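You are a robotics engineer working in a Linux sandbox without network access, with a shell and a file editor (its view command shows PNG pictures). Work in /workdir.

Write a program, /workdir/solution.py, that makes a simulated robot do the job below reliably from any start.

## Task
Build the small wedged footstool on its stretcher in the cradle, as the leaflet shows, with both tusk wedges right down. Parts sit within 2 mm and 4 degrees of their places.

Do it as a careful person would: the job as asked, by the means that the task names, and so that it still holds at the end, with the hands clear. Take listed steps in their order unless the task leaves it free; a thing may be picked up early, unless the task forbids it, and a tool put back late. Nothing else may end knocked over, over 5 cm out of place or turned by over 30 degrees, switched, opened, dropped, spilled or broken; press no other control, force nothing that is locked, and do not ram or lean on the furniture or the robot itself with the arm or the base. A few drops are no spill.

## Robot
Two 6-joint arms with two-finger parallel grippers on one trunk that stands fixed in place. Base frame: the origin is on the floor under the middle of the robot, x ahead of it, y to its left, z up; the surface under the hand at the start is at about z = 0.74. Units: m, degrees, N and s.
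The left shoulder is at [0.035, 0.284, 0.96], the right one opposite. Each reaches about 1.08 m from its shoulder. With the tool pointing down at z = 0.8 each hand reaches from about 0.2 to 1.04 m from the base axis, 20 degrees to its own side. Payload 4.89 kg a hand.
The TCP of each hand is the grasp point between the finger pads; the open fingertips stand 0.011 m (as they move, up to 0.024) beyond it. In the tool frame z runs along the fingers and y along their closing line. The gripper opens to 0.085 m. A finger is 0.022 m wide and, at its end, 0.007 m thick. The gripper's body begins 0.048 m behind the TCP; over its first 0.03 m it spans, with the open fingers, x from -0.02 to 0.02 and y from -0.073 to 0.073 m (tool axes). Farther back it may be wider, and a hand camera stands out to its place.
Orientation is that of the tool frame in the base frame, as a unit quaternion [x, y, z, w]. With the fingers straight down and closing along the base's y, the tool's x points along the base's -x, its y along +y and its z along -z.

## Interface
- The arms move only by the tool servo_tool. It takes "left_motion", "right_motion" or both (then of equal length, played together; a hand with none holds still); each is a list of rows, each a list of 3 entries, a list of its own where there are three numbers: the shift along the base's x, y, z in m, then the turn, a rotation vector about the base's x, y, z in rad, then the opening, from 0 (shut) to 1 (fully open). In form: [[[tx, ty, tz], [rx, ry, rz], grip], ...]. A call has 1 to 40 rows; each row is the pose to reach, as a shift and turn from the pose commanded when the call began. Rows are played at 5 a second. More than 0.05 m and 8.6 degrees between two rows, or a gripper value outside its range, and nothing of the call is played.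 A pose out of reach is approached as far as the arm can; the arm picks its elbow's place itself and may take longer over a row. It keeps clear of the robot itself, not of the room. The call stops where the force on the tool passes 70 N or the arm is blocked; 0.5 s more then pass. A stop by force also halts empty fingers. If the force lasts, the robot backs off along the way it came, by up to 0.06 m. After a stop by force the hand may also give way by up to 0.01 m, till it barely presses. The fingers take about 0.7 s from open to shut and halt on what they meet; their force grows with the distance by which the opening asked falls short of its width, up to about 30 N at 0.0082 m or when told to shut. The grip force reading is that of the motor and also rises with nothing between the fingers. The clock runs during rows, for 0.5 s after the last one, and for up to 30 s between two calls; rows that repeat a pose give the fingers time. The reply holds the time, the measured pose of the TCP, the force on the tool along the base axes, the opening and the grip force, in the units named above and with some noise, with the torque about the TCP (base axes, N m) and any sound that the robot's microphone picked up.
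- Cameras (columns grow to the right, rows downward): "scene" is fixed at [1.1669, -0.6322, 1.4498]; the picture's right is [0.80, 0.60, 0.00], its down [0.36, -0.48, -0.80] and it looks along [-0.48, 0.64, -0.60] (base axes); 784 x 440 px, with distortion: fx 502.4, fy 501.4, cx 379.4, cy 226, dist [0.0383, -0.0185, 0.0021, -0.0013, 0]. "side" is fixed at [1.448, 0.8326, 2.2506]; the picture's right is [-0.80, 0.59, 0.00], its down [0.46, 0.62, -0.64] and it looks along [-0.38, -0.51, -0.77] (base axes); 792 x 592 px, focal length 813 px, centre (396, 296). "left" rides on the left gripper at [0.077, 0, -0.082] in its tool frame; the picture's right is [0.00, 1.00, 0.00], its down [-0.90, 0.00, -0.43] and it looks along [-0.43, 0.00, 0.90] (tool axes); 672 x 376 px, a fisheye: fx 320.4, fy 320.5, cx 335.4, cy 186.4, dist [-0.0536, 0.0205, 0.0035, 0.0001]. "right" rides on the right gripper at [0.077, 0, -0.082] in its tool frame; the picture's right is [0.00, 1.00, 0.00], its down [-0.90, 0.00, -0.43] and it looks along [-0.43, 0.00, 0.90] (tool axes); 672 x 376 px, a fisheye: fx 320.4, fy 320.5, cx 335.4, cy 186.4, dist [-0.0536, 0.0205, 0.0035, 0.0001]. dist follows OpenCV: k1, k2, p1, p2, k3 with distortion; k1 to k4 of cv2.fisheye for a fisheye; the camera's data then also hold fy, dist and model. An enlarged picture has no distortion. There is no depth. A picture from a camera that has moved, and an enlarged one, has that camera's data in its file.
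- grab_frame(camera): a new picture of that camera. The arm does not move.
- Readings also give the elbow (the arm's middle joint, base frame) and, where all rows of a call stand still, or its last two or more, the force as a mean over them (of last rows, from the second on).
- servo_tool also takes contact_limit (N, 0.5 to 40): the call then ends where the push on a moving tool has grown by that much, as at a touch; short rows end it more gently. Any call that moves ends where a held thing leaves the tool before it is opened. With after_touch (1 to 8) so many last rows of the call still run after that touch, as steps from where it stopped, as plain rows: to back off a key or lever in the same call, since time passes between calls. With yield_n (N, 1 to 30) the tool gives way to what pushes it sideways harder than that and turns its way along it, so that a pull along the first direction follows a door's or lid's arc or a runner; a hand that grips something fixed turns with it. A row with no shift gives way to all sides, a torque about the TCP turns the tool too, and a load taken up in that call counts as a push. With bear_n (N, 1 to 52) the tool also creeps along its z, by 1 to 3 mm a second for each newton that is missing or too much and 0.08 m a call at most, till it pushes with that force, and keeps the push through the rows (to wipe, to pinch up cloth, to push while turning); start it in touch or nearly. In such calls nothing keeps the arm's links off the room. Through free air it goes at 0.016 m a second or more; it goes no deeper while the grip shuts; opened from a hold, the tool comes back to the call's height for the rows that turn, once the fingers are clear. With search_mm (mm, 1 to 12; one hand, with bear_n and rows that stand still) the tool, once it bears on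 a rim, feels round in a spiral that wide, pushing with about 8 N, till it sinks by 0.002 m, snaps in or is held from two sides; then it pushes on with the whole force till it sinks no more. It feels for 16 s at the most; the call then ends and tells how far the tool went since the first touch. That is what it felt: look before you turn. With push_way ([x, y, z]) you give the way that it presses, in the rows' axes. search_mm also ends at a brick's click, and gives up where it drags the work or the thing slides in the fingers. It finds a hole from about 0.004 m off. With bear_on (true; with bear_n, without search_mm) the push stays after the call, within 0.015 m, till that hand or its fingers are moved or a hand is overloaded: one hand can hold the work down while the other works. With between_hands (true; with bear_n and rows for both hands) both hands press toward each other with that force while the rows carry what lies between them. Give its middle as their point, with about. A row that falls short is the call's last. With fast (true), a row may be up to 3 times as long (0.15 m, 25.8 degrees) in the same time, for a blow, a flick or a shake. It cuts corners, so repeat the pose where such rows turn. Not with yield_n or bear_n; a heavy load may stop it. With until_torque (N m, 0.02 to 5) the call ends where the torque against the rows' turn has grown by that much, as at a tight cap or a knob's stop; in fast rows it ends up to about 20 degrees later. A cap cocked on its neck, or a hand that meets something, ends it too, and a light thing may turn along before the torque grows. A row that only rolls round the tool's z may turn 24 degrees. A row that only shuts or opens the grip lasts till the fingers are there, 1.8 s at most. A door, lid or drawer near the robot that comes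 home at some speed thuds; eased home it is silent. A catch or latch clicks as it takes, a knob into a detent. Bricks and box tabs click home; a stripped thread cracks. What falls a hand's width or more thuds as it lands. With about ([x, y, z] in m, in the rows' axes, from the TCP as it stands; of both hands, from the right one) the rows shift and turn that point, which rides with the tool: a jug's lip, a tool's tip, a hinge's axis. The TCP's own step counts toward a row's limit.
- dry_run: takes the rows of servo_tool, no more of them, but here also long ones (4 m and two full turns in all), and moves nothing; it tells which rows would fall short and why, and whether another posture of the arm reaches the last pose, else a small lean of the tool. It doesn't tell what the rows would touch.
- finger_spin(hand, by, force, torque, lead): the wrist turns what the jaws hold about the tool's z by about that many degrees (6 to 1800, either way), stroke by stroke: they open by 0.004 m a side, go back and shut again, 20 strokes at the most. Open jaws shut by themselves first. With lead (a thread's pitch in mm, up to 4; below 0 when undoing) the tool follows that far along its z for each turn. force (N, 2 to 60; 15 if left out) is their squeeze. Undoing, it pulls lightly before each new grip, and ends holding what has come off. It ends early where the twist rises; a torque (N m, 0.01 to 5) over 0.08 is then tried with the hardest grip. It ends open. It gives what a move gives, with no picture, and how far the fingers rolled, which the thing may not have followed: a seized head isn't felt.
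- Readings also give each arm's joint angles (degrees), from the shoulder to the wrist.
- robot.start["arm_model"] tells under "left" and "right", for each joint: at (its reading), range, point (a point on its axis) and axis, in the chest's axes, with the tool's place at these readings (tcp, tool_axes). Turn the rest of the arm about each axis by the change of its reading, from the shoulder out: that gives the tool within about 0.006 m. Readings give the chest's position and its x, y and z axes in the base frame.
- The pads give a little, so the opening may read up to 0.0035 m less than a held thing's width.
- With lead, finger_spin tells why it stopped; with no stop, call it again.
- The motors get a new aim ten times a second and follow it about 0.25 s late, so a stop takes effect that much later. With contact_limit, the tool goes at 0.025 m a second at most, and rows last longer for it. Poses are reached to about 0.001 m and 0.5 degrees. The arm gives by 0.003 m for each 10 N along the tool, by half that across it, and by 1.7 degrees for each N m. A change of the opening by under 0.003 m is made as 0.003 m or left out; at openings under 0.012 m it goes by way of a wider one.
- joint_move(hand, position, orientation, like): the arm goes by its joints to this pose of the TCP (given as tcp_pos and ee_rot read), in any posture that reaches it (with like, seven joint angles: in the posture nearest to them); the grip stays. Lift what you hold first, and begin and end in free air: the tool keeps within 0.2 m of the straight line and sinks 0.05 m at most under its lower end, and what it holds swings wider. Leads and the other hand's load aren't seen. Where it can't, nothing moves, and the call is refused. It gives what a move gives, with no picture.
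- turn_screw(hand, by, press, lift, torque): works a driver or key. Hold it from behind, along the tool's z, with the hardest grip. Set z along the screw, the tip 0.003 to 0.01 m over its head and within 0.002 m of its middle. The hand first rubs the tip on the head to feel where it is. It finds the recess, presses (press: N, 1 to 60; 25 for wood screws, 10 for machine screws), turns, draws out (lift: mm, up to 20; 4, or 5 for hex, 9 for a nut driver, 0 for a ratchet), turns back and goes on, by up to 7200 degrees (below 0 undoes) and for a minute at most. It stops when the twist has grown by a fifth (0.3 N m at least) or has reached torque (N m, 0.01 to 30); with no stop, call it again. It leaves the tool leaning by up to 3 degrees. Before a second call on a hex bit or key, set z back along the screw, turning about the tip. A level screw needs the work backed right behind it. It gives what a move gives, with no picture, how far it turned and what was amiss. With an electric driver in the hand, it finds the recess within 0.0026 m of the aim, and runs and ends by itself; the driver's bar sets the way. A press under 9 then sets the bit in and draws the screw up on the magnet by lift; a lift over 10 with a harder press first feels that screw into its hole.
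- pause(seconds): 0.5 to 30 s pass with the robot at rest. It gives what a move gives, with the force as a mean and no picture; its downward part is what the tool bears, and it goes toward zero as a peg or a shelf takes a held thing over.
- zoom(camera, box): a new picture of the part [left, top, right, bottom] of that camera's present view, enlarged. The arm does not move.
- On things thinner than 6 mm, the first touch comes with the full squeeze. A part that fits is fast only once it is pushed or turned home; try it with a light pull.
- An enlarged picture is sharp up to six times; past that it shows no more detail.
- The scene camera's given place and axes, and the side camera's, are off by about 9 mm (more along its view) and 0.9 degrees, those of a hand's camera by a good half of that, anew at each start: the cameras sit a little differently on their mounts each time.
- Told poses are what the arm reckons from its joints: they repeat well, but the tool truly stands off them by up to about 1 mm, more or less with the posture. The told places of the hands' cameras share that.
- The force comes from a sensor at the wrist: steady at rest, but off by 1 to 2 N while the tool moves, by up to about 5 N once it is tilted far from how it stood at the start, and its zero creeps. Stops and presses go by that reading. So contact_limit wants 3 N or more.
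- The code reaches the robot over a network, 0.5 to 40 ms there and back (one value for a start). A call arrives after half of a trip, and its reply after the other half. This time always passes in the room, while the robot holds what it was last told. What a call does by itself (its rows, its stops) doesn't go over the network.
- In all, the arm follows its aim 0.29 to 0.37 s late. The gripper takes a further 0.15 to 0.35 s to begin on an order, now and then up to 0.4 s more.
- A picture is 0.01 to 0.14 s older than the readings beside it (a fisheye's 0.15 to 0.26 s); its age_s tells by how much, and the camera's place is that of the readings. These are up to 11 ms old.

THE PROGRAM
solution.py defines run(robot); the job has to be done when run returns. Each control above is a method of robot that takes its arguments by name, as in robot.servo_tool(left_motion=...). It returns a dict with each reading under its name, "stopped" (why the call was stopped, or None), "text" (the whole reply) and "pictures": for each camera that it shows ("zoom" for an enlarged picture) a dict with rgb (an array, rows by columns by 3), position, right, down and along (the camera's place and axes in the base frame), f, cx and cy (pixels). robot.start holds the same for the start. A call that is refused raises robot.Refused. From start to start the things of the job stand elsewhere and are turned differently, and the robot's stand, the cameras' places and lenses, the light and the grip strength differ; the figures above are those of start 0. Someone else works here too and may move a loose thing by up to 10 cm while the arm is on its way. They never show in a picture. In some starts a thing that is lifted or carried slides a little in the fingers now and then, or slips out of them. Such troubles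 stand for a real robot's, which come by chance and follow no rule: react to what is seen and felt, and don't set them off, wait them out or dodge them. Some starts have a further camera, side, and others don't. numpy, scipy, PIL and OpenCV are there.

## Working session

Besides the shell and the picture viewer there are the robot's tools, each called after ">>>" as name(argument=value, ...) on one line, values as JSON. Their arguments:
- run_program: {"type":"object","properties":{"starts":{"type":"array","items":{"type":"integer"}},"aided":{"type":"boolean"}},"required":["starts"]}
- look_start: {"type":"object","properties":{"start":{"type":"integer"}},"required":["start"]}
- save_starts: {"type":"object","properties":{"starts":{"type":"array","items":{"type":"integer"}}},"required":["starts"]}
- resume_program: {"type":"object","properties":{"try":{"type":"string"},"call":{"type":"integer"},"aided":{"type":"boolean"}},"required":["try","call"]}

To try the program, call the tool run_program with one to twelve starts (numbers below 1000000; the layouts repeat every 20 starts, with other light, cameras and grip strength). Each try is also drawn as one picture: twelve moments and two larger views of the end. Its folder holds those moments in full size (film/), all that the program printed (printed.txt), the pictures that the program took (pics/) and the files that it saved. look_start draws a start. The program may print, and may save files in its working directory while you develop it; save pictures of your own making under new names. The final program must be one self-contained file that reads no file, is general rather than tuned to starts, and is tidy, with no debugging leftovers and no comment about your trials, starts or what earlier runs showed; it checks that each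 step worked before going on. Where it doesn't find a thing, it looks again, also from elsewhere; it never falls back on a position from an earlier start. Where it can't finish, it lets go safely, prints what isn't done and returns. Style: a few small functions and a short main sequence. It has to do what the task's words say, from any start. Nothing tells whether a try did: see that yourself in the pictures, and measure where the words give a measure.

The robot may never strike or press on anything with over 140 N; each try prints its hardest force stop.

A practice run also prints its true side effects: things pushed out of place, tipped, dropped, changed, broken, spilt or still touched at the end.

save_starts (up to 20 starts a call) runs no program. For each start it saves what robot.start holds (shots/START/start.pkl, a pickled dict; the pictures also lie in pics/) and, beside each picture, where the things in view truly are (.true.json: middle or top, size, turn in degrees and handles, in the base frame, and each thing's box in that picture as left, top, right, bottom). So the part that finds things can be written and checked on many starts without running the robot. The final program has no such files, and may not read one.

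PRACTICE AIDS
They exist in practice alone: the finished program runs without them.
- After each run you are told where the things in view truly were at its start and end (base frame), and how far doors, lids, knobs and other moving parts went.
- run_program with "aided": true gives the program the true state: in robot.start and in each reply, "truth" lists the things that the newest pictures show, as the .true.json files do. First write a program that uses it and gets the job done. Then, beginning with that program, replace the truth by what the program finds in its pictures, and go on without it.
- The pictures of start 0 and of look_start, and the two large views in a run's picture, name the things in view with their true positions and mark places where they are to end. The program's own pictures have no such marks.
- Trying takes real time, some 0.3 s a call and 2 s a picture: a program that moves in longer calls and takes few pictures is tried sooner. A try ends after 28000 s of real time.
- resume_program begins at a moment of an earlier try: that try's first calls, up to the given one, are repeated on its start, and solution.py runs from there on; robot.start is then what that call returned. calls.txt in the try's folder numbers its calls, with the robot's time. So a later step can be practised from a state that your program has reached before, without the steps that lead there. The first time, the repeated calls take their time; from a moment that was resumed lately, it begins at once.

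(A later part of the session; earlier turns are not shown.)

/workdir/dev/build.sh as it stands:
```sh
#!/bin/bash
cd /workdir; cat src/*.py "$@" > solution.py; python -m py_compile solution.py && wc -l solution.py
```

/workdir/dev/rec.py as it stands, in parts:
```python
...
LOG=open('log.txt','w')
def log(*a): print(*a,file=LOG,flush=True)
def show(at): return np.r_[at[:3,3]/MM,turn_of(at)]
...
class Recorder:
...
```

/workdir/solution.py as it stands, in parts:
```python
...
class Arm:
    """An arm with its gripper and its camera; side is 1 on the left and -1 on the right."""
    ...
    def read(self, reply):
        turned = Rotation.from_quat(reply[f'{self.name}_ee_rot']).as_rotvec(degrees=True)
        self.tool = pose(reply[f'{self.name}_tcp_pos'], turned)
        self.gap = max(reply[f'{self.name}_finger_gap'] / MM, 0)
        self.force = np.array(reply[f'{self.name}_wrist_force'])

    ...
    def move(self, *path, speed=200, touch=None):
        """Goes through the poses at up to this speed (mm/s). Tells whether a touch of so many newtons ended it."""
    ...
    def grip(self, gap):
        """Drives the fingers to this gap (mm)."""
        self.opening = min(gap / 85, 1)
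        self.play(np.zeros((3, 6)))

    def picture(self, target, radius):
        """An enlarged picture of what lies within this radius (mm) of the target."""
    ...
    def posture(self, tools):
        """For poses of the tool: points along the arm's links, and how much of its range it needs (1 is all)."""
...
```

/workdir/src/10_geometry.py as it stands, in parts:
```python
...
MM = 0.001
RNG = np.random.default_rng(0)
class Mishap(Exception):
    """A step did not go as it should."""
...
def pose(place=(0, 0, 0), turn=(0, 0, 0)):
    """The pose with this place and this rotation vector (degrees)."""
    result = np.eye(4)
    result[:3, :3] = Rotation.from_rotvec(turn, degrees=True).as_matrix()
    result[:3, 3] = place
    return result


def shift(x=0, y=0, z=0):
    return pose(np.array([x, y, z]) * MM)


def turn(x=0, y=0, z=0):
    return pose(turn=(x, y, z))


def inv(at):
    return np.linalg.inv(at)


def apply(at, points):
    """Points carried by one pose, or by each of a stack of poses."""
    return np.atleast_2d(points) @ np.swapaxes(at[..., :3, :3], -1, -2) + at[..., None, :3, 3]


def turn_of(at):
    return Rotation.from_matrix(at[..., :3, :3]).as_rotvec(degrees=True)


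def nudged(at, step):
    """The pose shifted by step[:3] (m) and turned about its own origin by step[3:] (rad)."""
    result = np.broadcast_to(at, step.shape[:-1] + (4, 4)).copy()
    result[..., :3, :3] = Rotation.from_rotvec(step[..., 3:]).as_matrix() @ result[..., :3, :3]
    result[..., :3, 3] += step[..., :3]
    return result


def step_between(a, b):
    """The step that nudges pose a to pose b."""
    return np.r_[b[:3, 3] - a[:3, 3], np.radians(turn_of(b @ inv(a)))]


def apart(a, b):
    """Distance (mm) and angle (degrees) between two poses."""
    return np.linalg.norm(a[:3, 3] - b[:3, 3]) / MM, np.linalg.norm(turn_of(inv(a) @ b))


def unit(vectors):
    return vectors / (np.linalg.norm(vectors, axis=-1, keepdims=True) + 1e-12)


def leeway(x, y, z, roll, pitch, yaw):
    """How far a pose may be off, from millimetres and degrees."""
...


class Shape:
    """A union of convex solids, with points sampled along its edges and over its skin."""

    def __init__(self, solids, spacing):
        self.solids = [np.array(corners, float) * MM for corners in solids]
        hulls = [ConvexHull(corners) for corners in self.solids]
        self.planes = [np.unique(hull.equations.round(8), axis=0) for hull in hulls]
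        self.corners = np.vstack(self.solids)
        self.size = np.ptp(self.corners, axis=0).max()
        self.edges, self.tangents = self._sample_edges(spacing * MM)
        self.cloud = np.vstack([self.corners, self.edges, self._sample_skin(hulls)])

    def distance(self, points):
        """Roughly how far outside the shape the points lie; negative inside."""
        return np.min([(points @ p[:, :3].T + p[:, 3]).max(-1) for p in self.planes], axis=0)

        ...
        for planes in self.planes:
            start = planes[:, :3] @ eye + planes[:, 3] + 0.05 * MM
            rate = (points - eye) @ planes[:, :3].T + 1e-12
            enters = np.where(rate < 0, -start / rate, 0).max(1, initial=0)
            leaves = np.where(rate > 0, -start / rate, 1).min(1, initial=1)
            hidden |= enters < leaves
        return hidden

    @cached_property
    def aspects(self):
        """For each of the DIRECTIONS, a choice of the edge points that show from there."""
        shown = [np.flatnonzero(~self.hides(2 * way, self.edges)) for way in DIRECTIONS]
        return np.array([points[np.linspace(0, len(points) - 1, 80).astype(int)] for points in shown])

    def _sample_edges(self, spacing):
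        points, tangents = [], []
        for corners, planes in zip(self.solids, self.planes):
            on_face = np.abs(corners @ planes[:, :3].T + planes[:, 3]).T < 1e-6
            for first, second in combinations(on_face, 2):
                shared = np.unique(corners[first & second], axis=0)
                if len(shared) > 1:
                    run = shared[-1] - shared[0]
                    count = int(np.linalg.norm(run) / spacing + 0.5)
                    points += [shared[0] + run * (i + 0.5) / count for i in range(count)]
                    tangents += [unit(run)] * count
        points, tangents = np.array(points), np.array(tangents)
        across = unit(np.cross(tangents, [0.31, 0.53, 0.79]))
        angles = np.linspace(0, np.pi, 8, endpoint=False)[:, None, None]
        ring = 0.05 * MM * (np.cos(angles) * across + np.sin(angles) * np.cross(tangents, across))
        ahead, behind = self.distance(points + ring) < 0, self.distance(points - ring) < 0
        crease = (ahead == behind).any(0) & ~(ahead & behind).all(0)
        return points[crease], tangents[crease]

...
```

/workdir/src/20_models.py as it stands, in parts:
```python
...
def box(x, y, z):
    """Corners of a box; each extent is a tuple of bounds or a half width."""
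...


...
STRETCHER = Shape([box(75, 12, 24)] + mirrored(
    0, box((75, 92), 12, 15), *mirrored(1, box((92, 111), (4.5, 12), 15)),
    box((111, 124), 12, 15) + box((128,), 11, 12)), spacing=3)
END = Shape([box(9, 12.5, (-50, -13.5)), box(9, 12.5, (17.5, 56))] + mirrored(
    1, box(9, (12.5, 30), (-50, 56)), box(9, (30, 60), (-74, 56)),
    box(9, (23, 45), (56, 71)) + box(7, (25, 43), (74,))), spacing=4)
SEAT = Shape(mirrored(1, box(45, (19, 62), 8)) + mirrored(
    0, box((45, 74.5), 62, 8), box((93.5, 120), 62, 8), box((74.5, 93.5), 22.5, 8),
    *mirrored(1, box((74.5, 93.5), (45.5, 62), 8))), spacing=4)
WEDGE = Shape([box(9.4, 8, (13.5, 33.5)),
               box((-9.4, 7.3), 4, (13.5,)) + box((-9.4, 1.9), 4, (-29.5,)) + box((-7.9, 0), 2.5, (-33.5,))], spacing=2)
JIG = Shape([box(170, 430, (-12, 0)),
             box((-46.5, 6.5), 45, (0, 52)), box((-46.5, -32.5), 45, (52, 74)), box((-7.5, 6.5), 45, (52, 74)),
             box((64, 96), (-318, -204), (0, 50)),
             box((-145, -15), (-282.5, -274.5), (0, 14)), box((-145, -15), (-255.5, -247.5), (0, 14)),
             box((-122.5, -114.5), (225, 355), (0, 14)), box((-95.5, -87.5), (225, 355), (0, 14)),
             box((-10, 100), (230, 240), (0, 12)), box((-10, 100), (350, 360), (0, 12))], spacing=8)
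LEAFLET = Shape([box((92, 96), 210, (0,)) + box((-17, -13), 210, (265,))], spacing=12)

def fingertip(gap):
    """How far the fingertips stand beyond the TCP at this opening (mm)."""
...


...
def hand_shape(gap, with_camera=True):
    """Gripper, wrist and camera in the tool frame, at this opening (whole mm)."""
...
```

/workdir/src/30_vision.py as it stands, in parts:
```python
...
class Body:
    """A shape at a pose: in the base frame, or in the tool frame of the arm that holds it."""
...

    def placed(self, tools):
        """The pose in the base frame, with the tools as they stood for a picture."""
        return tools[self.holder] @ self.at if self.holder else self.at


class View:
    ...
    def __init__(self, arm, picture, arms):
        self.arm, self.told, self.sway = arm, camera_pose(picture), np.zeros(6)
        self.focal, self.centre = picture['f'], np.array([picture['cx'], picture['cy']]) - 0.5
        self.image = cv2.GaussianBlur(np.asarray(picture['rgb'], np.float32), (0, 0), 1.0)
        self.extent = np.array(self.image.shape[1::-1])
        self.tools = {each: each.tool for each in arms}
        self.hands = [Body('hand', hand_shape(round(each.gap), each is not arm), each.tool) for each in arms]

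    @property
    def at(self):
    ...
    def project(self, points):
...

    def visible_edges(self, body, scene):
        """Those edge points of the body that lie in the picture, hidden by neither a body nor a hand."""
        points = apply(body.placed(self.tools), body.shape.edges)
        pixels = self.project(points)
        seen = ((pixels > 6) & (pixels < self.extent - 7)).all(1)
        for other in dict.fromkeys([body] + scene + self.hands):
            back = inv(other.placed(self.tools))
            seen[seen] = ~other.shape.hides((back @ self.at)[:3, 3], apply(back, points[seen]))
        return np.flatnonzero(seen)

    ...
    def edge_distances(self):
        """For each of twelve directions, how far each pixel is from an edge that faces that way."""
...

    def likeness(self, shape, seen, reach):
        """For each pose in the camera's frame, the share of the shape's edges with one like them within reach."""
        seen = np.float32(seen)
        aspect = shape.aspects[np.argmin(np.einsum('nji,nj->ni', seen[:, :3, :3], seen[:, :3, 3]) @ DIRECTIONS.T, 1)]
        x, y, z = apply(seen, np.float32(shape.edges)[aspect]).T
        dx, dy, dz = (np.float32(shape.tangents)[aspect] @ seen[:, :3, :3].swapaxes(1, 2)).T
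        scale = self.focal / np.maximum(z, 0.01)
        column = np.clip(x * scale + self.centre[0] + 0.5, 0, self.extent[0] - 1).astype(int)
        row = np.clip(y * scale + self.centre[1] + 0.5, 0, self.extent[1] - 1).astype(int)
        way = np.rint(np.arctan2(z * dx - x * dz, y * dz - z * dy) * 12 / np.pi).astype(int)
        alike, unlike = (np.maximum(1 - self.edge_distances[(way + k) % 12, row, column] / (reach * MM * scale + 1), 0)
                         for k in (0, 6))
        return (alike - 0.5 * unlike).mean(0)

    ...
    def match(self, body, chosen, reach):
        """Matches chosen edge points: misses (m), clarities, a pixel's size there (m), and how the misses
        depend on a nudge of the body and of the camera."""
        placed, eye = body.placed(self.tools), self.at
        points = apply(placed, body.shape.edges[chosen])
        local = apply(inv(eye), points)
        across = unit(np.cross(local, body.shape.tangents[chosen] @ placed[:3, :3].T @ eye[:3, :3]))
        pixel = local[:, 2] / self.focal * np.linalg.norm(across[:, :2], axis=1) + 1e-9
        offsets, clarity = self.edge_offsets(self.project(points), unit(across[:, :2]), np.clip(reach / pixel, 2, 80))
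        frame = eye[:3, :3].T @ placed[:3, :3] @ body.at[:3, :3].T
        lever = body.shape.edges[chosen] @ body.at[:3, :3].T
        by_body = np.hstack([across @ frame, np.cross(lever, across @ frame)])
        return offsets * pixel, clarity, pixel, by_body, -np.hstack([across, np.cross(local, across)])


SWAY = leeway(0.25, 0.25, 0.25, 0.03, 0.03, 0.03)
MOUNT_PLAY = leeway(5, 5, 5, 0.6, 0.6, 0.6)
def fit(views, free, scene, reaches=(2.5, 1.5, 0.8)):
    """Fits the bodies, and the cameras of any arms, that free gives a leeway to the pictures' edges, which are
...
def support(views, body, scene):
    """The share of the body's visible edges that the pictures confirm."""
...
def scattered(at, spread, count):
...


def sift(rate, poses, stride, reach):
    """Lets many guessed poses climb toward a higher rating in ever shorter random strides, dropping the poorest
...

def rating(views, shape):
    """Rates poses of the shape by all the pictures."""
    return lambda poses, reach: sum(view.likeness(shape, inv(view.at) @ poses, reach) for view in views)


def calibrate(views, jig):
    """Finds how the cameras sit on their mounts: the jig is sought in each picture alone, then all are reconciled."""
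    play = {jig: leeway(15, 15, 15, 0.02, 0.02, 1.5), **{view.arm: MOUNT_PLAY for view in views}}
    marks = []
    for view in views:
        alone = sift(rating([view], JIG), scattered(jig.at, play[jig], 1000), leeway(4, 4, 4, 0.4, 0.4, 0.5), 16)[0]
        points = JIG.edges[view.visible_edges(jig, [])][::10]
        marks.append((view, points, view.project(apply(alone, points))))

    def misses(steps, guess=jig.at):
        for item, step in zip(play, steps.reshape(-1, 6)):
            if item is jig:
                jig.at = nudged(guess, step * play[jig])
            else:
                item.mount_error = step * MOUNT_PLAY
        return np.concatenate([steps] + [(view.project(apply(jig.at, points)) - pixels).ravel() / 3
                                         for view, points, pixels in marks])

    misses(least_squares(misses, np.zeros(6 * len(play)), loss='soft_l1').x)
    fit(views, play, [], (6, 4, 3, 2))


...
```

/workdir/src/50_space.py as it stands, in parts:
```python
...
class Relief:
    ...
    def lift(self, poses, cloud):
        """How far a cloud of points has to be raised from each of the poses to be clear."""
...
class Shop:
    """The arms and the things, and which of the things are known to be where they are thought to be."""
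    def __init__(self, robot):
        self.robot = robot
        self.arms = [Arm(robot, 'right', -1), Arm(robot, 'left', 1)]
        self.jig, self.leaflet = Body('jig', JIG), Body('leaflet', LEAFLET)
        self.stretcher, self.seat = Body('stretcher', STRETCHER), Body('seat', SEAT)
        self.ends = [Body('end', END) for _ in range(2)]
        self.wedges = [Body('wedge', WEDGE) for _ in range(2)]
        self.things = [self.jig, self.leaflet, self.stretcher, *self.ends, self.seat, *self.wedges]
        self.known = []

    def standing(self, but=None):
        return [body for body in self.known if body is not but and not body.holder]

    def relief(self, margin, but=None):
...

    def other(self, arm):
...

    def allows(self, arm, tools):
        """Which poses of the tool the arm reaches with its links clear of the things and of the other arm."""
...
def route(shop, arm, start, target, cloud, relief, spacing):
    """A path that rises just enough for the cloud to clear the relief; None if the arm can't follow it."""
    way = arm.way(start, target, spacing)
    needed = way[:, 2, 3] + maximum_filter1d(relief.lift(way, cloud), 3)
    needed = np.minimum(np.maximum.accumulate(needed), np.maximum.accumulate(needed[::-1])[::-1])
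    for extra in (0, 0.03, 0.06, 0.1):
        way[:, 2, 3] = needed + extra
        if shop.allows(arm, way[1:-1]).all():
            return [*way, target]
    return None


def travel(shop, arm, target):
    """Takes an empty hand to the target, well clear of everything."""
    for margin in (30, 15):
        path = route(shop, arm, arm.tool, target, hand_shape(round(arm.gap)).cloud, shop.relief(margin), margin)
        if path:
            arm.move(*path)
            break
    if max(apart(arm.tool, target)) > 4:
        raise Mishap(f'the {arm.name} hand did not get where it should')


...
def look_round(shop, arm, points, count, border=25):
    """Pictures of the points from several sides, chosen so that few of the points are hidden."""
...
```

```bash
cd /workdir && python - <<'E'
g=open('src/10_geometry.py').read()
g=g.replace('''    def __init__(self, solids, spacing):
        self.solids''','''    def __init__(self, solids, spacing, half_turns=''):
        self.symmetries = np.array([np.eye(4)] + [turn(**{axis: 180}) for axis in half_turns])
        self.solids''')
g=g.replace('''        self.size = np.ptp(self.corners, axis=0).max()
        self.edges, self.tangents = self._sample_edges(spacing * MM)''','''        self.edges, self.tangents = self._sample_edges(spacing * MM)''')
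g=g.replace("tangents += [unit(run)] * count","tangents += [run / max(count, 1)] * count")
g=g.replace("np.sin(angles) * np.cross(tangents, across))","np.sin(angles) * unit(np.cross(tangents, across)))")
g=g.replace('''    def distance(self, points):''','''    def like(self, at, reference):
        """Of the poses in which the shape looks as it does at this one, the nearest to the reference."""
        return min(at @ self.symmetries, key=lambda variant: apart(variant, reference)[1])

    def distance(self, points):''')
open('src/10_geometry.py','w').write(g)

m=open('src/20_models.py').read()
m=m.replace("box((128,), 11, 12)), spacing=3)","box((128,), 11, 12)), spacing=3, half_turns='xyz')")
m=m.replace("(74,))), spacing=4)","(74,))), spacing=4, half_turns='z')")
m=m.replace("(45.5, 62), 8))), spacing=4)","(45.5, 62), 8))), spacing=4, half_turns='xyz')")
m=m.replace("LEAFLET = Shape([box((92, 96), 210, (0,)) + box((-17, -13), 210, (265,))], spacing=12)","LEAFLET = Shape([box((93, 96), 210, (1,)) + box((-47, -44), 210, (265,)), box(96, 210, (0, 1))], spacing=12)")
m+='''Grasp = namedtuple('Grasp', 'at width cost')
X, Y, Z = np.eye(3)
SLACK = 10


def grasps(point, closing, pointing, width, depths, leans, cost):
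    """Grasps that close along one axis of a part and reach past the point along another, leaning about the first.
    Those that are listed first, and have the camera on the side of closing x pointing, cost least."""
    frame = pose(np.array(point) * MM, turn_of(np.column_stack([np.cross(closing, pointing), closing, pointing])))
    return [Grasp(frame @ turn(y=lean) @ turn(z=flip) @ shift(z=depth - fingertip(width)), width,
                  cost + abs(lean) / 4 + flip / 15 + 2 * (depths[0] - depth))
            for depth in depths for lean in {*leans, *np.negative(leans)} for flip in (0, 180)]


def usable(shape, *kinds):
    """The grasps at which the open hand is clear of the part, on all its like sides."""
    return [grasp._replace(at=symmetry @ grasp.at) for grasp in sum(kinds, [])
            if shape.distance(apply(grasp.at, hand_shape(round(grasp.width) + SLACK).cloud)).min() > MM
            for symmetry in shape.symmetries]


GRASPS = {
    END: usable(END, grasps((0, 0, 45), X, -Z, 18, [15], [0], 0),
                grasps((0, 42, 45), X, unit(-Y - Z), 18, [12], [0, 20, 40], 15),
                grasps((0, 48, 0), X, -Y, 18, [12], [0, 20, 40], 15),
                grasps((0, 45, -58), X, unit(Z - Y), 18, [12], [0, 20, 40], 25),
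                grasps((0, 36.2, 2), Y, X, 47.5, [7], [0, 15, 165, 180], 15),
                grasps((0, 34, 65), Y, -Z, 22, [3, 1], [35, 45, 55], 30),
                grasps((0, 45, -62), Y, X, 30, [7, 3], [0, 30, 150, 180], 50)),
    WEDGE: usable(WEDGE, grasps((5, 0, 23.5), -Y, -Z, 16, [7.5], [0, 10, 17, 24, 31], 0),
                  grasps((0, 0, 23.5), -Y, -Z, 16, [6, 3, 0], [0, 20, 35, 45, 55, 70, 90, 110, 130], 15),
                  grasps((0, 0, 23.5), X, -Z, 18.7, [6, 3, 0], [0, 20, 35, 45, 55, 70, 90, 110, 130], 15)),
    SEAT: usable(SEAT, grasps((0, 40.5, 0), Y, -Z, 43, [8, 6, 3], [0, 15, 30], 0),
                 grasps((0, 50, 0), Z, -Y, 16, [14], [0, 25, 50], 30),
                 grasps((108, 0, 0), Z, -X, 16, [14], [0, 25, 50], 50)),
    STRETCHER: usable(STRETCHER, grasps((0, 0, 14), Y, -Z, 24, [12], [0, 20, 40], 0),
                      grasps((0, 0, 0), Z, Y, 48, [10], [0, 20, 40], 10)),
}


'''
open('src/20_models.py','w').write(m)

s=open('src/30_vision.py').read()
s=s.replace('''    def placed(self, tools):
        """The pose in the base frame, with the tools as they stood for a picture."""
        return tools[self.holder] @ self.at if self.holder else self.at
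''','''    def frame(self, view):
        """The frame that the pose is given in, as it stood for a picture."""
        return view.tools[self.holder] if self.holder else np.eye(4)

    def placed(self, view):
        return self.frame(view) @ self.at
''').replace(".placed(self.tools)",".placed(self)")
s=s.replace('''each.tool) for each in arms]
''','''each.tool) for each in arms]
        self.map_edges()
''')
a=s.index("    @cached_property\n    def edge_distances"); b=s.index("    def likeness")
s=s[:a]+'''    def map_edges(self, explained=()):
        """Notes, for twelve directions, how far each pixel is from an edge that faces that way and that
        belongs to none of the explained bodies."""
        image = np.log(cv2.GaussianBlur(self.image, (0, 0), 1.0) + 30) * 1000
        slopes = [cv2.Sobel(image, cv2.CV_32F, *order).astype(np.int16) for order in ((1, 0), (0, 1))]
        edges = cv2.Canny(*slopes, 130, 260, L2gradient=True)
        for body in explained:
            chosen = self.visible_edges(body, explained)
            strokes = body.shape.edges[chosen, None] + body.shape.tangents[chosen, None] * [[-0.5], [0.5]]
            cv2.polylines(edges, np.int32(self.project(apply(body.placed(self), strokes)) + 0.5), False, 0, 5)
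        rows, columns = np.nonzero(edges)
        doubled = ((slopes[0][rows, columns] + 1j * slopes[1][rows, columns]) ** 2).sum(1)
        plain = np.ones((12, *edges.shape), np.uint8)
        plain[:, rows, columns] = np.abs(np.angle(doubled * np.exp(-1j * np.arange(12)[:, None] * np.pi / 6))) > 0.5
        self.edge_distances = np.uint8([np.minimum(cv2.distanceTransform(way, cv2.DIST_L2, 3), 255) for way in plain])
        self.edge_distances[:, [0, -1]] = self.edge_distances[:, :, [0, -1]] = 255

'''+s[b:]
s=s.replace("local[:, 2] / self.focal","local[:, 2] / self.focal")
s=s.replace('''def rating(views, shape):
    """Rates poses of the shape by all the pictures."""
    return lambda poses, reach: sum(view.likeness(shape, inv(view.at) @ poses, reach) for view in views)
''','''def rating(views, body):
    """Rates poses of the body by all the pictures."""
    return lambda poses, reach: sum(view.likeness(body.shape, inv(view.at) @ body.frame(view) @ poses, reach)
                                    for view in views)


def best_fit(views, body, scene, guesses, play):
    """Fits the body from each guess and keeps the pose with the most support; tells that support."""
    results = []
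    for body.at in guesses:
        fit(views, {body: play}, scene)
        results.append((support(views, body, scene), body.at))
    confirmed, body.at = max(results, key=lambda result: result[0])
    return confirmed


def track(views, body, scene, play):
    """Follows a body that has moved by about the play at most; tells whether it is there."""
    before = body.at
    confirmed = best_fit(views, body, scene, [before], play / 3)
    if confirmed < SURE:
        nearby = sift(rating(views, body), scattered(before, play, 2000), play / 2, 8)[0]
        confirmed = best_fit(views, body, scene, [before, nearby], play / 3)
    if confirmed < SEEN:
        body.at = before
    return confirmed >= SEEN
''')
s=s.replace("rating([view], JIG)","rating([view], jig)")
s=s.replace("SWAY = leeway","SURE, SEEN = 0.6, 0.42\nSWAY = leeway")
open('src/30_vision.py','w').write(s)
E
cat > src/60_find.py <<'E'
# ---------------------------------------------------------------- finding things

CRADLE = shift(-20, 0, 76) @ turn(z=90)
POCKETS = [shift(80, y, 36.5) @ turn(z=90) for y in (-290, -230)]
RACKS = [CRADLE, shift(-80, -265, 74) @ turn(z=90), shift(-105, 290, 74), shift(45, 295, 20) @ turn(z=90), *POCKETS]
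SIDES_UP = np.array([turn(), turn(x=180), turn(x=90), turn(x=-90), turn(y=90), turn(y=-90)])
JOSTLED = leeway(5, 5, 3, 2, 2, 3)
STILL = leeway(1, 1, 0.5, 0.1, 0.1, 0.5)


def overview(shop):
    """Finds the jig and the leaflet roughly, in wide pictures from high above."""
    views = []
    for arm in shop.arms:
        for ahead, yaw in ((150, 12), (230, 40)):
            above = shift(ahead, -150 * arm.side, 30) @ arm.rest @ turn(z=yaw * arm.side)
            arm.move(scattered(above, leeway(15, 15, 0, 0, 0, 4), 1)[0])
            views.append(shop.view(arm, apply(arm.tool @ arm.mount, Z)[0], 1000))
        arm.move(arm.rest)
    guesses = nudged(shift(800, 0, 752), RNG.uniform(-1, 1, (30000, 6)) * leeway(250, 300, 20, 0, 0, 180))
    shop.jig.at = sift(rating(views, shop.jig), guesses, leeway(15, 15, 6, 0, 0, 2.5), 25)[0]
    guesses = scattered(shop.jig.at @ shift(-290, 0, -12), leeway(60, 80, 0, 0, 0, 12), 10000)
    shop.leaflet.at = sift(rating(views, shop.leaflet), guesses, leeway(10, 10, 0, 0, 0, 2), 20)[0]
    shop.known = [shop.jig, shop.leaflet]
    return views


def survey(shop):
    """Finds everything: each part where it was last, at first in its rack, or else wherever it has got to."""
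    expected = [inv(shop.jig.at) @ part.at for part in shop.parts]
    wide, views = overview(shop), []
    for part, place in zip(shop.parts, expected):
        part.at = shop.jig.at @ place
    for arm in shop.arms:
        half = np.array(box(120, (40 * arm.side, 360 * arm.side), (40,))) * MM
        views += look_round(shop, arm, apply(shop.jig.at, half), 4)
        travel(shop, arm, arm.rest)
    calibrate(wide + views, shop.jig)
    for part, place in zip(shop.parts, expected):
        part.at = shop.jig.at @ place
    shop.known += [part for part in shop.parts if track(views, part, shop.known + shop.parts, JOSTLED)]
    fit(views, {**dict.fromkeys(shop.known, STILL), **dict.fromkeys(shop.arms, MOUNT_PLAY)}, shop.known)
    if any(support([view for view in views if view.arm is arm], shop.jig, shop.known) < SEEN for arm in shop.arms):
        raise Mishap('the jig was not made out')
    track(wide + views, shop.leaflet, shop.known, leeway(10, 10, 10, 0.01, 0.01, 2))
    for part in shop.parts:
        if part not in shop.known:
            seek(shop, views, part)


def fallen_poses(shop, part, count):
    """Random poses in which the part lies or leans on the jig, most of them near where it was last."""
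    poses = SIDES_UP[RNG.integers(len(SIDES_UP), size=count)]
    tipped = RNG.random((count, 1)) < 0.5
    poses = nudged(poses, RNG.uniform(-1, 1, (count, 6)) * np.eye(6)[RNG.integers(3, 5, count)] * tipped)
    poses = nudged(poses, RNG.uniform(-np.pi, np.pi, (count, 1)) * np.eye(6)[5])
    poses[:, :2, 3] = part.at[:2, 3] + RNG.normal(size=(count, 2)) * RNG.choice([0.03, 0.06, 0.15], (count, 1))
    propped = RNG.exponential(0.03, count) * (RNG.random(count) < 0.4)
    poses[:, 2, 3] = shop.jig.at[2, 3] + propped - apply(poses, part.shape.corners)[..., 2].min(1)
    return poses


def search(shop, views, part):
    """Looks for the part among the edges that nothing known explains; tells the support of the best pose."""
    for view in views:
        view.map_edges(shop.known)
    guesses = []
    for at in sift(rating(views, part), fallen_poses(shop, part, 60000), leeway(8, 8, 5, 8, 8, 10), 12):
        if all(max(apart(at, part.shape.like(other, at))) > 6 for other in guesses):
            guesses.append(at)
    return best_fit(views, part, shop.known, guesses[:6], leeway(3, 3, 3, 5, 5, 5))


def seek(shop, views, part):
    """Finds a part that is not where it was, and makes sure of it from close by."""
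    last = part.at
    search(shop, views, part)
    arm = shop.arms[int(part.at[1, 3] > 0)]
    closer = look_round(shop, arm, apply(part.at, part.shape.edges), 3, border=60)
    travel(shop, arm, arm.rest)
    if search(shop, closer, part) < SEEN:
        part.at = last
        raise Mishap(f'the {part.name} was not found')
    shop.known.append(part)


def inspect(shop, arm, parts, count=2):
    """Looks closely at the parts and notes where they are."""
    travel(shop, shop.other(arm), shop.other(arm).rest)
    views = look_round(shop, arm, np.vstack([apply(part.at, part.shape.edges) for part in parts]), count)
    for part in parts:
        if not track(views, part, shop.known, JOSTLED):
            raise Mishap(f'the {part.name} is not where it should be')
    fit(views, dict.fromkeys([shop.jig, *parts], STILL), shop.known, (1.2, 0.8))


E
cat > src/70_handle.py <<'E'
# ---------------------------------------------------------------- handling

Goal = namedtuple('Goal', 'base offset drop cost', defaults=(0, 0))
Plan = namedtuple('Plan', 'cost part arm grasp goal')
STAND_OFF = shift(z=-60)
IN_HAND = leeway(4, 0.3, 4, 0.5, 5, 0.5)


class Planner:
    """Chooses arm and grasp for taking a part to a goal: a pose on a base, above which it may be let go by
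    the goal's drop (mm)."""

    def __init__(self, shop, part):
        self.shop, self.part = shop, part
        self.holds = list(product(shop.arms, GRASPS[part.shape]))
        self.tight, self.roomy = shop.relief(1, but=part), shop.relief(6, but=part)

    def costs(self, at, drop=0, wanted=None):
        """What each arm and grasp costs with the part at this pose; infinite where it can't be held so."""
        costs = np.full(len(self.holds), np.inf)
        for arm in self.shop.arms:
            chosen = np.array([i for i, hold in enumerate(self.holds) if hold[0] is arm
                               and (wanted is None or wanted[i]) and (at @ hold[1].at)[2, 2] < -0.45], int)
            tools = at @ np.reshape([self.holds[i][1].at for i in chosen], (-1, 4, 4))
            reached = self.shop.allows(arm, tools) & self.shop.allows(arm, tools @ STAND_OFF)
            for i, tool, strain in zip(chosen[reached], tools[reached], arm.posture(tools[reached])[1]):
                grasp = self.holds[i][1]
                short = self.shortfall(tool, grasp.width) / MM
                if short <= drop:
                    costs[i] = grasp.cost / 2 + 60 * (1 + tool[2, 2]) + 30 * strain + 2 * short
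        return costs

    def shortfall(self, tool, width):
        """How far above this pose the hand has to stay when it comes, shuts on this width, opens and leaves."""
        shut, opened = (hand_shape(round(width) + slack).cloud for slack in (0, SLACK))
        return max(self.tight.lift(tool[None], np.vstack([shut, opened]))[0],
                   self.roomy.lift(np.array([tool, tool @ STAND_OFF]), opened[opened[:, 2] < -0.04]).max())

    def cheapest(self, start, goals):
        """The cheapest plan for going straight to one of the goals, given the costs at the start."""
        plans = []
        for goal in goals:
            at = goal.base.at @ goal.offset
            distance, angle = apart(self.part.at, at)
            costs = start + self.costs(at, goal.drop, np.isfinite(start)) + goal.cost + distance / 20 + angle / 10
            costs += RNG.uniform(0, 4 * self.shop.mishaps, len(costs))
            plans += [Plan(cost, self.part, *hold, goal) for cost, hold in zip(costs, self.holds) if cost < np.inf]
        for plan in sorted(plans, key=lambda plan: plan.cost)[:20]:
            tools = (at @ plan.grasp.at for at in (self.part.at, plan.goal.base.at @ plan.goal.offset))
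            if self.carrying(plan.arm, plan.grasp, *tools):
                return plan
        return None

    def carrying(self, arm, grasp, start, target):
        """A low path for the hand with the part in it, ending just above the target."""
        cloud = np.vstack([hand_shape(round(grasp.width)).cloud, apply(inv(grasp.at), self.part.shape.cloud)])
        return route(self.shop, arm, start, target, cloud, self.roomy, 8)

    def resting_places(self):
        """Poses in which the part rests on the free stretches of the jig that are nearest to it."""
        jig, crowded = self.shop.jig, self.shop.relief(20, but=self.part)
        spots = [shift(x, y) for x in (-90, -20, 40, 110) for y in range(-350, 351, 70)]
        spots.sort(key=lambda spot: apart(jig.at @ spot, self.part.at)[0] + 1000 * abs(spot[1, 3]))
        for side, yaw in product(RESTS[self.part.shape], range(0, 360, 45)):
            lying = turn(z=yaw) @ side
            offsets = np.array(spots) @ pose(-Z * apply(lying, self.part.shape.corners)[:, 2].min()) @ lying
            free = crowded.lift(jig.at @ shift(z=21) @ offsets, self.part.shape.edges) == 0
            free &= (np.abs(apply(offsets, self.part.shape.corners)[..., :2]) < [0.185, 0.44]).all((1, 2))
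            yield from offsets[free][:8:2]

    def plan(self, goals):
        """The next move toward one of the goals: straight there, or to where the part can be taken anew."""
        start = self.costs(self.part.at)
        direct = self.cheapest(start, goals)
        if direct or np.isinf(start).all():
            return direct
        final = np.min([self.costs(goal.base.at @ goal.offset, goal.drop) + goal.cost for goal in goals], axis=0)
        stops = []
        for offset in self.resting_places():
            at = self.shop.jig.at @ offset
            if np.isfinite(self.costs(at, 0, np.isfinite(start))).any():
                onward = (self.costs(at, 0, np.isfinite(final)) + final).min()
                stops.append(Goal(self.shop.jig, offset, 0, min(onward, 1000)))
        return self.cheapest(start, stops)


RESTS = {END: [turn(), turn(y=90), turn(y=-90)], SEAT: [turn(), turn(x=180)], STRETCHER: SIDES_UP[:4],
         WEDGE: [turn(x=85), turn(x=-85), turn(y=80), turn(y=-90)]}


def glance(shop, arm, parts):
    """A picture of the parts from where the hand is."""
    points = np.vstack([apply(arm.tool @ part.at if part.holder else part.at, part.shape.corners) for part in parts])
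    target = (points.min(0) + points.max(0)) / 2
    return [shop.view(arm, target, np.linalg.norm(points - target, axis=1).max() / MM + 15)]


def take(shop, arm, part, grasp):
    """Shuts the hand on the part, once a last look has shown it to be still there."""
    arm.grip(85)
    travel(shop, arm, part.at @ grasp.at @ STAND_OFF)
    if not track(glance(shop, arm, [part]), part, shop.known, 2 * STILL):
        raise Mishap(f'the {part.name} has moved')
    arm.grip(grasp.width + SLACK)
    arm.move(part.at @ grasp.at @ shift(z=-45), part.at @ grasp.at, speed=25, touch=6)
    if apart(arm.tool, part.at @ grasp.at)[0] > 3:
        arm.move(arm.tool @ shift(z=-40), speed=40)
        raise Mishap(f'the fingers met something before they were round the {part.name}')
    arm.grip(0)
    if abs(arm.gap - grasp.width + 1) > 3:
        arm.grip(arm.gap + SLACK)
        raise Mishap(f'the fingers did not shut squarely on the {part.name}')
    held = inv(arm.tool) @ part.at
    part.at, part.holder = nudged(held, step_between(held, inv(grasp.at)) * [0, 1, 0, 1, 0, 1]), arm


def release(arm, part):
    """Opens the hand a little and draws it back."""
    part.at, part.holder = arm.tool @ part.at, None
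    arm.grip(arm.gap + SLACK)
    arm.move(arm.tool @ shift(z=-35), speed=50)


def sight(shop, arm, part, base):
    """Notes how the part lies in the hand, and where its base is in the same picture."""
    views = glance(shop, arm, [part])
    track(views, part, shop.known, IN_HAND)
    fit(views, {part: IN_HAND / 3, base: STILL / 2}, shop.known, (1.5, 0.8))


def lower(shop, planner, arm, part, goal):
    """Lowers the held part onto its goal, feeling for it; where it lands too high, tries a little to one side."""
    for attempt in range(6):
        above = arm.tool
        sight(shop, arm, part, goal.base)
        target = scattered(goal.base.at @ goal.offset @ inv(part.at), leeway(1, 1, 0, 0, 0, 0) * attempt / 3, 1)[0]
        target = pose(Z * min(planner.shortfall(target, arm.gap), goal.drop * MM)) @ target
        arm.move(pose(Z * (above[2, 3] - target[2, 3])) @ target, speed=25)
        arm.move(shift(z=0 if goal.drop else -1.5) @ target, speed=15, touch=8)
        if arm.tool[2, 3] - target[2, 3] < 5 * MM:
            return
        arm.move(pose(Z * (above[2, 3] - arm.tool[2, 3] + 2 * MM)) @ arm.tool, speed=25)
    raise Mishap(f'the {part.name} does not go down')


def bring(shop, parts, goals):
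    """Makes the next move that takes one of the parts toward one of the goals."""
    for arm in shop.arms:
        travel(shop, arm, arm.rest)
    planners = {part: Planner(shop, part) for part in parts}
    plans = [plan for plan in (planner.plan(goals) for planner in planners.values()) if plan]
    if not plans:
        raise Mishap(f'the {parts[0].name} cannot be taken where it lies')
    _, part, arm, grasp, goal = min(plans, key=lambda plan: plan.cost)
    planner, origin = planners[part], Goal(shop.jig, inv(shop.jig.at) @ part.at)
    inspect(shop, arm, [part], 1)
    take(shop, arm, part, grasp)
    for place in (goal, origin):
        path = planner.carrying(arm, grasp._replace(at=inv(part.at)), arm.tool, place.base.at @ place.offset @ inv(part.at))
        if path:
            arm.move(*path, speed=45)
            lower(shop, planner, arm, part, place)
            break
    release(arm, part)
    inspect(shop, arm, [part] + [goal.base] * (goal.base is not shop.jig))


E
cat > src/80_job.py <<'E'
# ---------------------------------------------------------------- the job

END_HOME, END_READY = shift(84, 0, -2), shift(147, 0, -2)
WEDGE_HOME, SEAT_HOME = shift(102.5, 0, 1.5), shift(0, 0, 62)
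FINGERS_DOWN = shift(z=fingertip(0)) @ turn(x=180)


def toward(at, side):
    """The stretcher's pose, upright and with its x axis toward this side of the robot."""
    return STRETCHER.like(at, turn(z=90 * side))


def on_tenon(shop, side, offset):
    """A pose by the tenon on this side, in the stretcher's own frame."""
    return inv(shop.stretcher.at) @ toward(shop.stretcher.at, side) @ offset


def misfit(shop, part, offset):
    """How far the part is from this pose on the stretcher: along that pose's axes (mm), and turned (degrees)."""
    place = shop.stretcher.at @ offset
    at = part.shape.like(part.at, place)
    return np.r_[np.abs((inv(place) @ at)[:3, 3]) / MM, apart(place, at)[1]]


def at_home(shop, part, offset):
    error = misfit(shop, part, offset)
    return np.linalg.norm(error[:3]) < 1.5 and error[3] < 3


def slide_on(shop, end, side):
    """Slides an end that stands before its tenon up to the shoulder, while the other hand backs the stretcher."""
    arm, helper = shop.arms[::-side]
    upright = END.like(end.at, turn(z=-90))
    inspect(shop, arm, [end, shop.stretcher], 1)
    take(shop, arm, end, Grasp(inv(end.at) @ upright @ shift(z=54) @ turn(z=-90) @ turn(x=180), 18, 0))
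    middle = toward(shop.jig.at @ CRADLE, side)
    stop = middle @ turn(z=180) @ shift(139.3, 0, -8) @ FINGERS_DOWN
    helper.grip(0)
    travel(shop, helper, stop @ shift(x=8 + apart(middle, shop.stretcher.at)[0]))
    helper.move(stop, speed=15, touch=12)
    for attempt in range(5):
        sight(shop, arm, end, shop.stretcher)
        now = arm.tool @ end.at
        axis = toward(shop.stretcher.at, side) @ shift(y=RNG.normal() * attempt / 3)
        start, home = (END.like(axis @ pose(X * (inv(axis) @ at)[0, 3]), now) for at in (now, middle @ shift(80)))
        start[2, 3] = home[2, 3] = upright[2, 3] + 0.5 * MM
        arm.move(start @ inv(end.at), speed=15)
        arm.move(home @ inv(end.at), speed=12, touch=8 + 3 * attempt)
        if apart(arm.tool @ end.at, home)[0] < 7:
            break
        arm.move(start @ inv(end.at), speed=25)
    release(arm, end)
    helper.move(helper.tool @ shift(x=8), speed=25)
    inspect(shop, arm, [shop.stretcher] + [end for end in shop.ends if apart(end.at, middle)[0] < 160])


def press(shop, arm, part, top):
    """Presses the part down with shut fingers, at the spot that is to end up at this pose."""
    height = max(apply(part.at, part.shape.corners)[:, 2].max() - top[2, 3], 0) / MM
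    travel(shop, shop.other(arm), shop.other(arm).rest)
    arm.grip(0)
    travel(shop, arm, shift(z=height + 8) @ top @ FINGERS_DOWN)
    arm.move(shift(z=-6) @ top @ FINGERS_DOWN, speed=10, touch=10)
    arm.move(shift(z=15) @ arm.tool, speed=40)


def drive_wedge(shop, wedge, side):
    """Presses a wedge that is in its slot right down."""
    arm, home = shop.arms[side > 0], toward(shop.stretcher.at, side) @ WEDGE_HOME
    press(shop, arm, wedge, home @ shift(5, 0, 33.5))
    wedge.at = home
    shop.driven.add(wedge)
    inspect(shop, arm, [part for part in shop.parts if apart(part.at, home)[0] < 110])


def next_step(shop):
    """The first thing in the leaflet's order that is not done: its wording, and the call that does it."""
    stretcher = shop.stretcher
    if (misfit(shop, stretcher, inv(stretcher.at) @ shop.jig.at @ CRADLE) > [28, 3, 3, 3]).any():
        return 'lay the stretcher in the cradle', bring, [stretcher], [Goal(shop.jig, CRADLE @ s) for s in STRETCHER.symmetries]
    loose = list(shop.ends)
    for side in (-1, 1):
        home = on_tenon(shop, side, END_HOME)
        end = next((end for end in loose if (misfit(shop, end, home) < [85, 6, 3, 5]).all()), None)
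        if not end:
            return 'fit the ends', bring, loose, [Goal(stretcher, on_tenon(shop, side, END_READY) @ s) for s in END.symmetries]
        if not at_home(shop, end, home):
            return 'fit the ends', slide_on, end, side
        loose.remove(end)
    loose = list(shop.wedges)
    for side in (-1, 1):
        home = on_tenon(shop, side, WEDGE_HOME)
        wedge = next((wedge for wedge in loose if (misfit(shop, wedge, home) < [8, 4, 38, 20]).all()), None)
        if not wedge:
            pockets = [Goal(shop.jig, pocket @ turn(z=yaw), 10, 150) for pocket in POCKETS for yaw in (0, 180)
                       if all(apart(wedge.at, shop.jig.at @ pocket)[0] > 25 for wedge in shop.wedges)]
            return 'drive the wedges', bring, loose, [Goal(stretcher, home @ shift(1, 0, 1), 32)] + pockets
        if wedge not in shop.driven or not at_home(shop, wedge, home):
            return 'drive the wedges', drive_wedge, wedge, side
        loose.remove(wedge)
    home = on_tenon(shop, 1, SEAT_HOME)
    if not at_home(shop, shop.seat, home):
        return 'put on the seat', bring, [shop.seat], [Goal(stretcher, home @ s) for s in SEAT.symmetries]
    return None


def stand_clear(shop):
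    """Sets down whatever is held, and takes both hands up and away."""
    for part in shop.parts:
        arm = part.holder
        if arm and arm.gap > 5:
            arm.move(shift(z=-200) @ arm.tool, speed=20, touch=4)
            release(arm, part)
        elif arm:
            part.at, part.holder = arm.tool @ part.at, None
            arm.move(shift(z=60) @ arm.tool, speed=40)
    for arm in shop.arms:
        travel(shop, arm, arm.rest)
        arm.grip(85)


def run(robot):
    shop = Shop(robot)
    surveyed = False
    for _ in range(40):
        try:
            if not surveyed:
                survey(shop)
                surveyed = True
            step = next_step(shop)
            if not step:
                break
            step[1](shop, *step[2:])
        except Mishap as mishap:
            print(f'Mishap: {mishap}')
            shop.mishaps, surveyed = shop.mishaps + 1, False
            stand_clear(shop)
            if shop.mishaps > MOST_MISHAPS:
                break
    stand_clear(shop)


MOST_MISHAPS = 2
E
python - <<'E'
s=open('/workdir/src/50_space.py').read()
a=s.index("        self.robot = robot\n"); b=s.index("    def standing")
s=s[:a]+'''        self.arms = [Arm(robot, 'right', -1), Arm(robot, 'left', 1)]
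        self.jig, self.leaflet = Body('jig', JIG, np.eye(4)), Body('leaflet', LEAFLET)
        self.stretcher, self.seat = Body('stretcher', STRETCHER), Body('seat', SEAT)
        self.ends = [Body('end', END) for _ in range(2)]
        self.wedges = [Body('wedge', WEDGE) for _ in range(2)]
        self.parts = [self.stretcher, *self.ends, self.seat, *self.wedges]
        for part, part.at in zip(self.parts, RACKS):
            pass
        self.known, self.driven, self.mishaps = [], set(), 0

'''+s[b:]
s=s.replace("            return [*way, target]\n","            return list(way)\n")
s=s.replace("            arm.move(*path)\n","            arm.move(*path, target)\n")
s=s.replace('''    for margin in (30, 15):
''','''    for margin in (30, 15) * bool(max(apart(arm.tool, target)) > 2):
''')
open('/workdir/src/50_space.py','w').write(s)
E
cat > dev/trace.py <<'E'
# ---- dev tracing
import functools, traceback
G=globals(); DEV={}
def fmt(a):
    if isinstance(a,(Body,Arm)): return a.name
    if isinstance(a,Grasp): return 'grasp(%s w%g c%.0f)'%(show(a.at).round(),a.width,a.cost)
    if isinstance(a,Goal): return 'goal(%s %s)'%(a.base.name,show(a.offset).round())
    if isinstance(a,Plan): return 'plan(%.0f %s)'%(a.cost,' '.join(map(fmt,a[1:])))
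    if isinstance(a,list): return '['+' '.join(filter(None,map(fmt,a[:3])))+']' if a and isinstance(a[0],Body) else ''
    if isinstance(a,(bool,int,float,np.bool_,np.floating)): return '%.2f'%a if isinstance(a,(float,np.floating)) else str(a)
    return ''
def true_of(b,at):
    c=[o for o in DEV['robot'].truth if b.name in o['name'] and ('jig' in o['name'])==(b.name=='jig')]
    if not c: return ''
    o=min(c,key=lambda o:np.linalg.norm(at[:3,3]-o['centre'])); return 'err %s true %s yaw %s tilt %s'%(((at[:3,3]-o['centre'])/MM).round(1),o['centre'],o['yaw'],o['tilt'])
def traced(name):
    f=G[name]
    def g(*a,**k):
        log('>',name,*filter(None,map(fmt,a))); t=time.process_time()
        if name in('overview','survey','inspect','seek','take','sight'): DEV['robot'].tag=name
        r=f(*a,**k)
        if name=='overview': DEV['robot'].tag='survey'
        if fmt(r): log('<',name,fmt(r),'%.1fs'%(time.process_time()-t))
        return r
    G[name]=g
for n in 'overview survey seek search inspect take release sight lower bring slide_on press drive_wedge stand_clear'.split():
    if n in G: traced(n)
_best_fit=best_fit
def best_fit(views,body,scene,guesses,play):
    b=body.at; r=_best_fit(views,body,scene,guesses,play); at=body.placed(views[-1])
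    log('    fit',body.name,'held' if body.holder else '',len(guesses),'sup %.2f'%r,'moved',np.r_[step_between(b,body.at)[:3]/MM,np.degrees(step_between(b,body.at)[3:])].round(1),true_of(body,at)); return r
_next_step=next_step
def next_step(shop):
    s=_next_step(shop); DEV['shop']=shop
    F=toward(shop.stretcher.at,1)
    log('== STEP',s and s[1].__name__,'t',DEV['robot'].last['time_s'],'str',show(inv(shop.jig.at@CRADLE)@F).round(1))
    for p in shop.parts[1:]:
        if apart(p.at,F)[0]<160:
            side=1 if p is shop.seat or (inv(F)@p.at)[0,3]>0 else -1; H=toward(F,side)@{'end':END_HOME,'wedge':WEDGE_HOME,'seat':SEAT_HOME}[p.name]
            log('      ',p.name,side,show(inv(H)@p.shape.like(p.at,H)).round(1))
    pickle.dump(dict(n=DEV['robot'].n,at=[b.at for b in [shop.jig,shop.leaflet]+shop.parts],err=[a.mount_error for a in shop.arms]),DEV['states']); DEV['states'].flush()
    return s
_print=print
def print(*a,**k):
    _print(*a,**k)
    if 'file' not in k: _print('!!',*a,file=LOG,flush=True)
_run=run
def run(robot):
    DEV['robot']=r=Recorder(robot); DEV['states']=open('states.pkl','wb')
    _run(r); print('time',r.last['time_s'],'pictures',r.n,'cpu %.0f'%time.process_time())
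E
dev/build.sh dev/rec.py dev/trace.py; time python -c "
import solution as s; print({len(v) for v in s.GRASPS.values()}); print([(s.show(g.at).round(),g.cost) for g in s.GRASPS[s.WEDGE][:2]])"; rm -f log.txt
```

```text
1172 solution.py
{168, 80, 222, 158}
[(array([  5.,   0.,  40., 180.,   0.,   0.]), 0.0), (array([   5.,    0.,   40.,    0., -180.,    0.]), 12.0)]
real	0m0.839s
user	0m1.001s
sys	0m0.028s
```

>>> run_program(starts=[0], aided=true)

```text
start 0: the program ran to its end; ended at 871 s after 390 calls; force stops 0; side effects: none; picture: runs/011_start0/film.png
truly, at the start (base frame, m): stool end middle [0.68, -0.295, 0.826], turned 90.0 degrees; stool end middle [0.655, 0.26, 0.826], turned -180.0 degrees; tusk wedge middle [0.84, -0.32, 0.788], turned 90.0 degrees; tusk wedge middle [0.84, -0.26, 0.788], turned 90.0 degrees; stool seat middle [0.805, 0.265, 0.772], turned 90.0 degrees; footstool leaflet middle [0.475, -0.025, 0.873], turned 90.0 degrees; stool stretcher middle [0.74, -0.03, 0.828], turned 90.0 degrees
truly, at the end (base frame, m): stool end middle [0.741, -0.115, 0.826], turned 90.0 degrees; stool end middle [0.739, 0.054, 0.826], turned -90.0 degrees; tusk wedge middle [0.741, -0.133, 0.829], turned -90.0 degrees; tusk wedge middle [0.84, -0.261, 0.788], turned 90.0 degrees; stool seat middle [0.805, 0.265, 0.772], turned 90.0 degrees
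truly, parts that move: veneer press platen slides from 0 (shut) to 50 (open) mm: 0 at the start, 0 to 0 on the way, 0 at the end
Mishap: the wedge is not where it should be
Mishap: the wedge has moved
Mishap: the wedge is not where it should be
time 870.5 pictures 99 cpu 36
```

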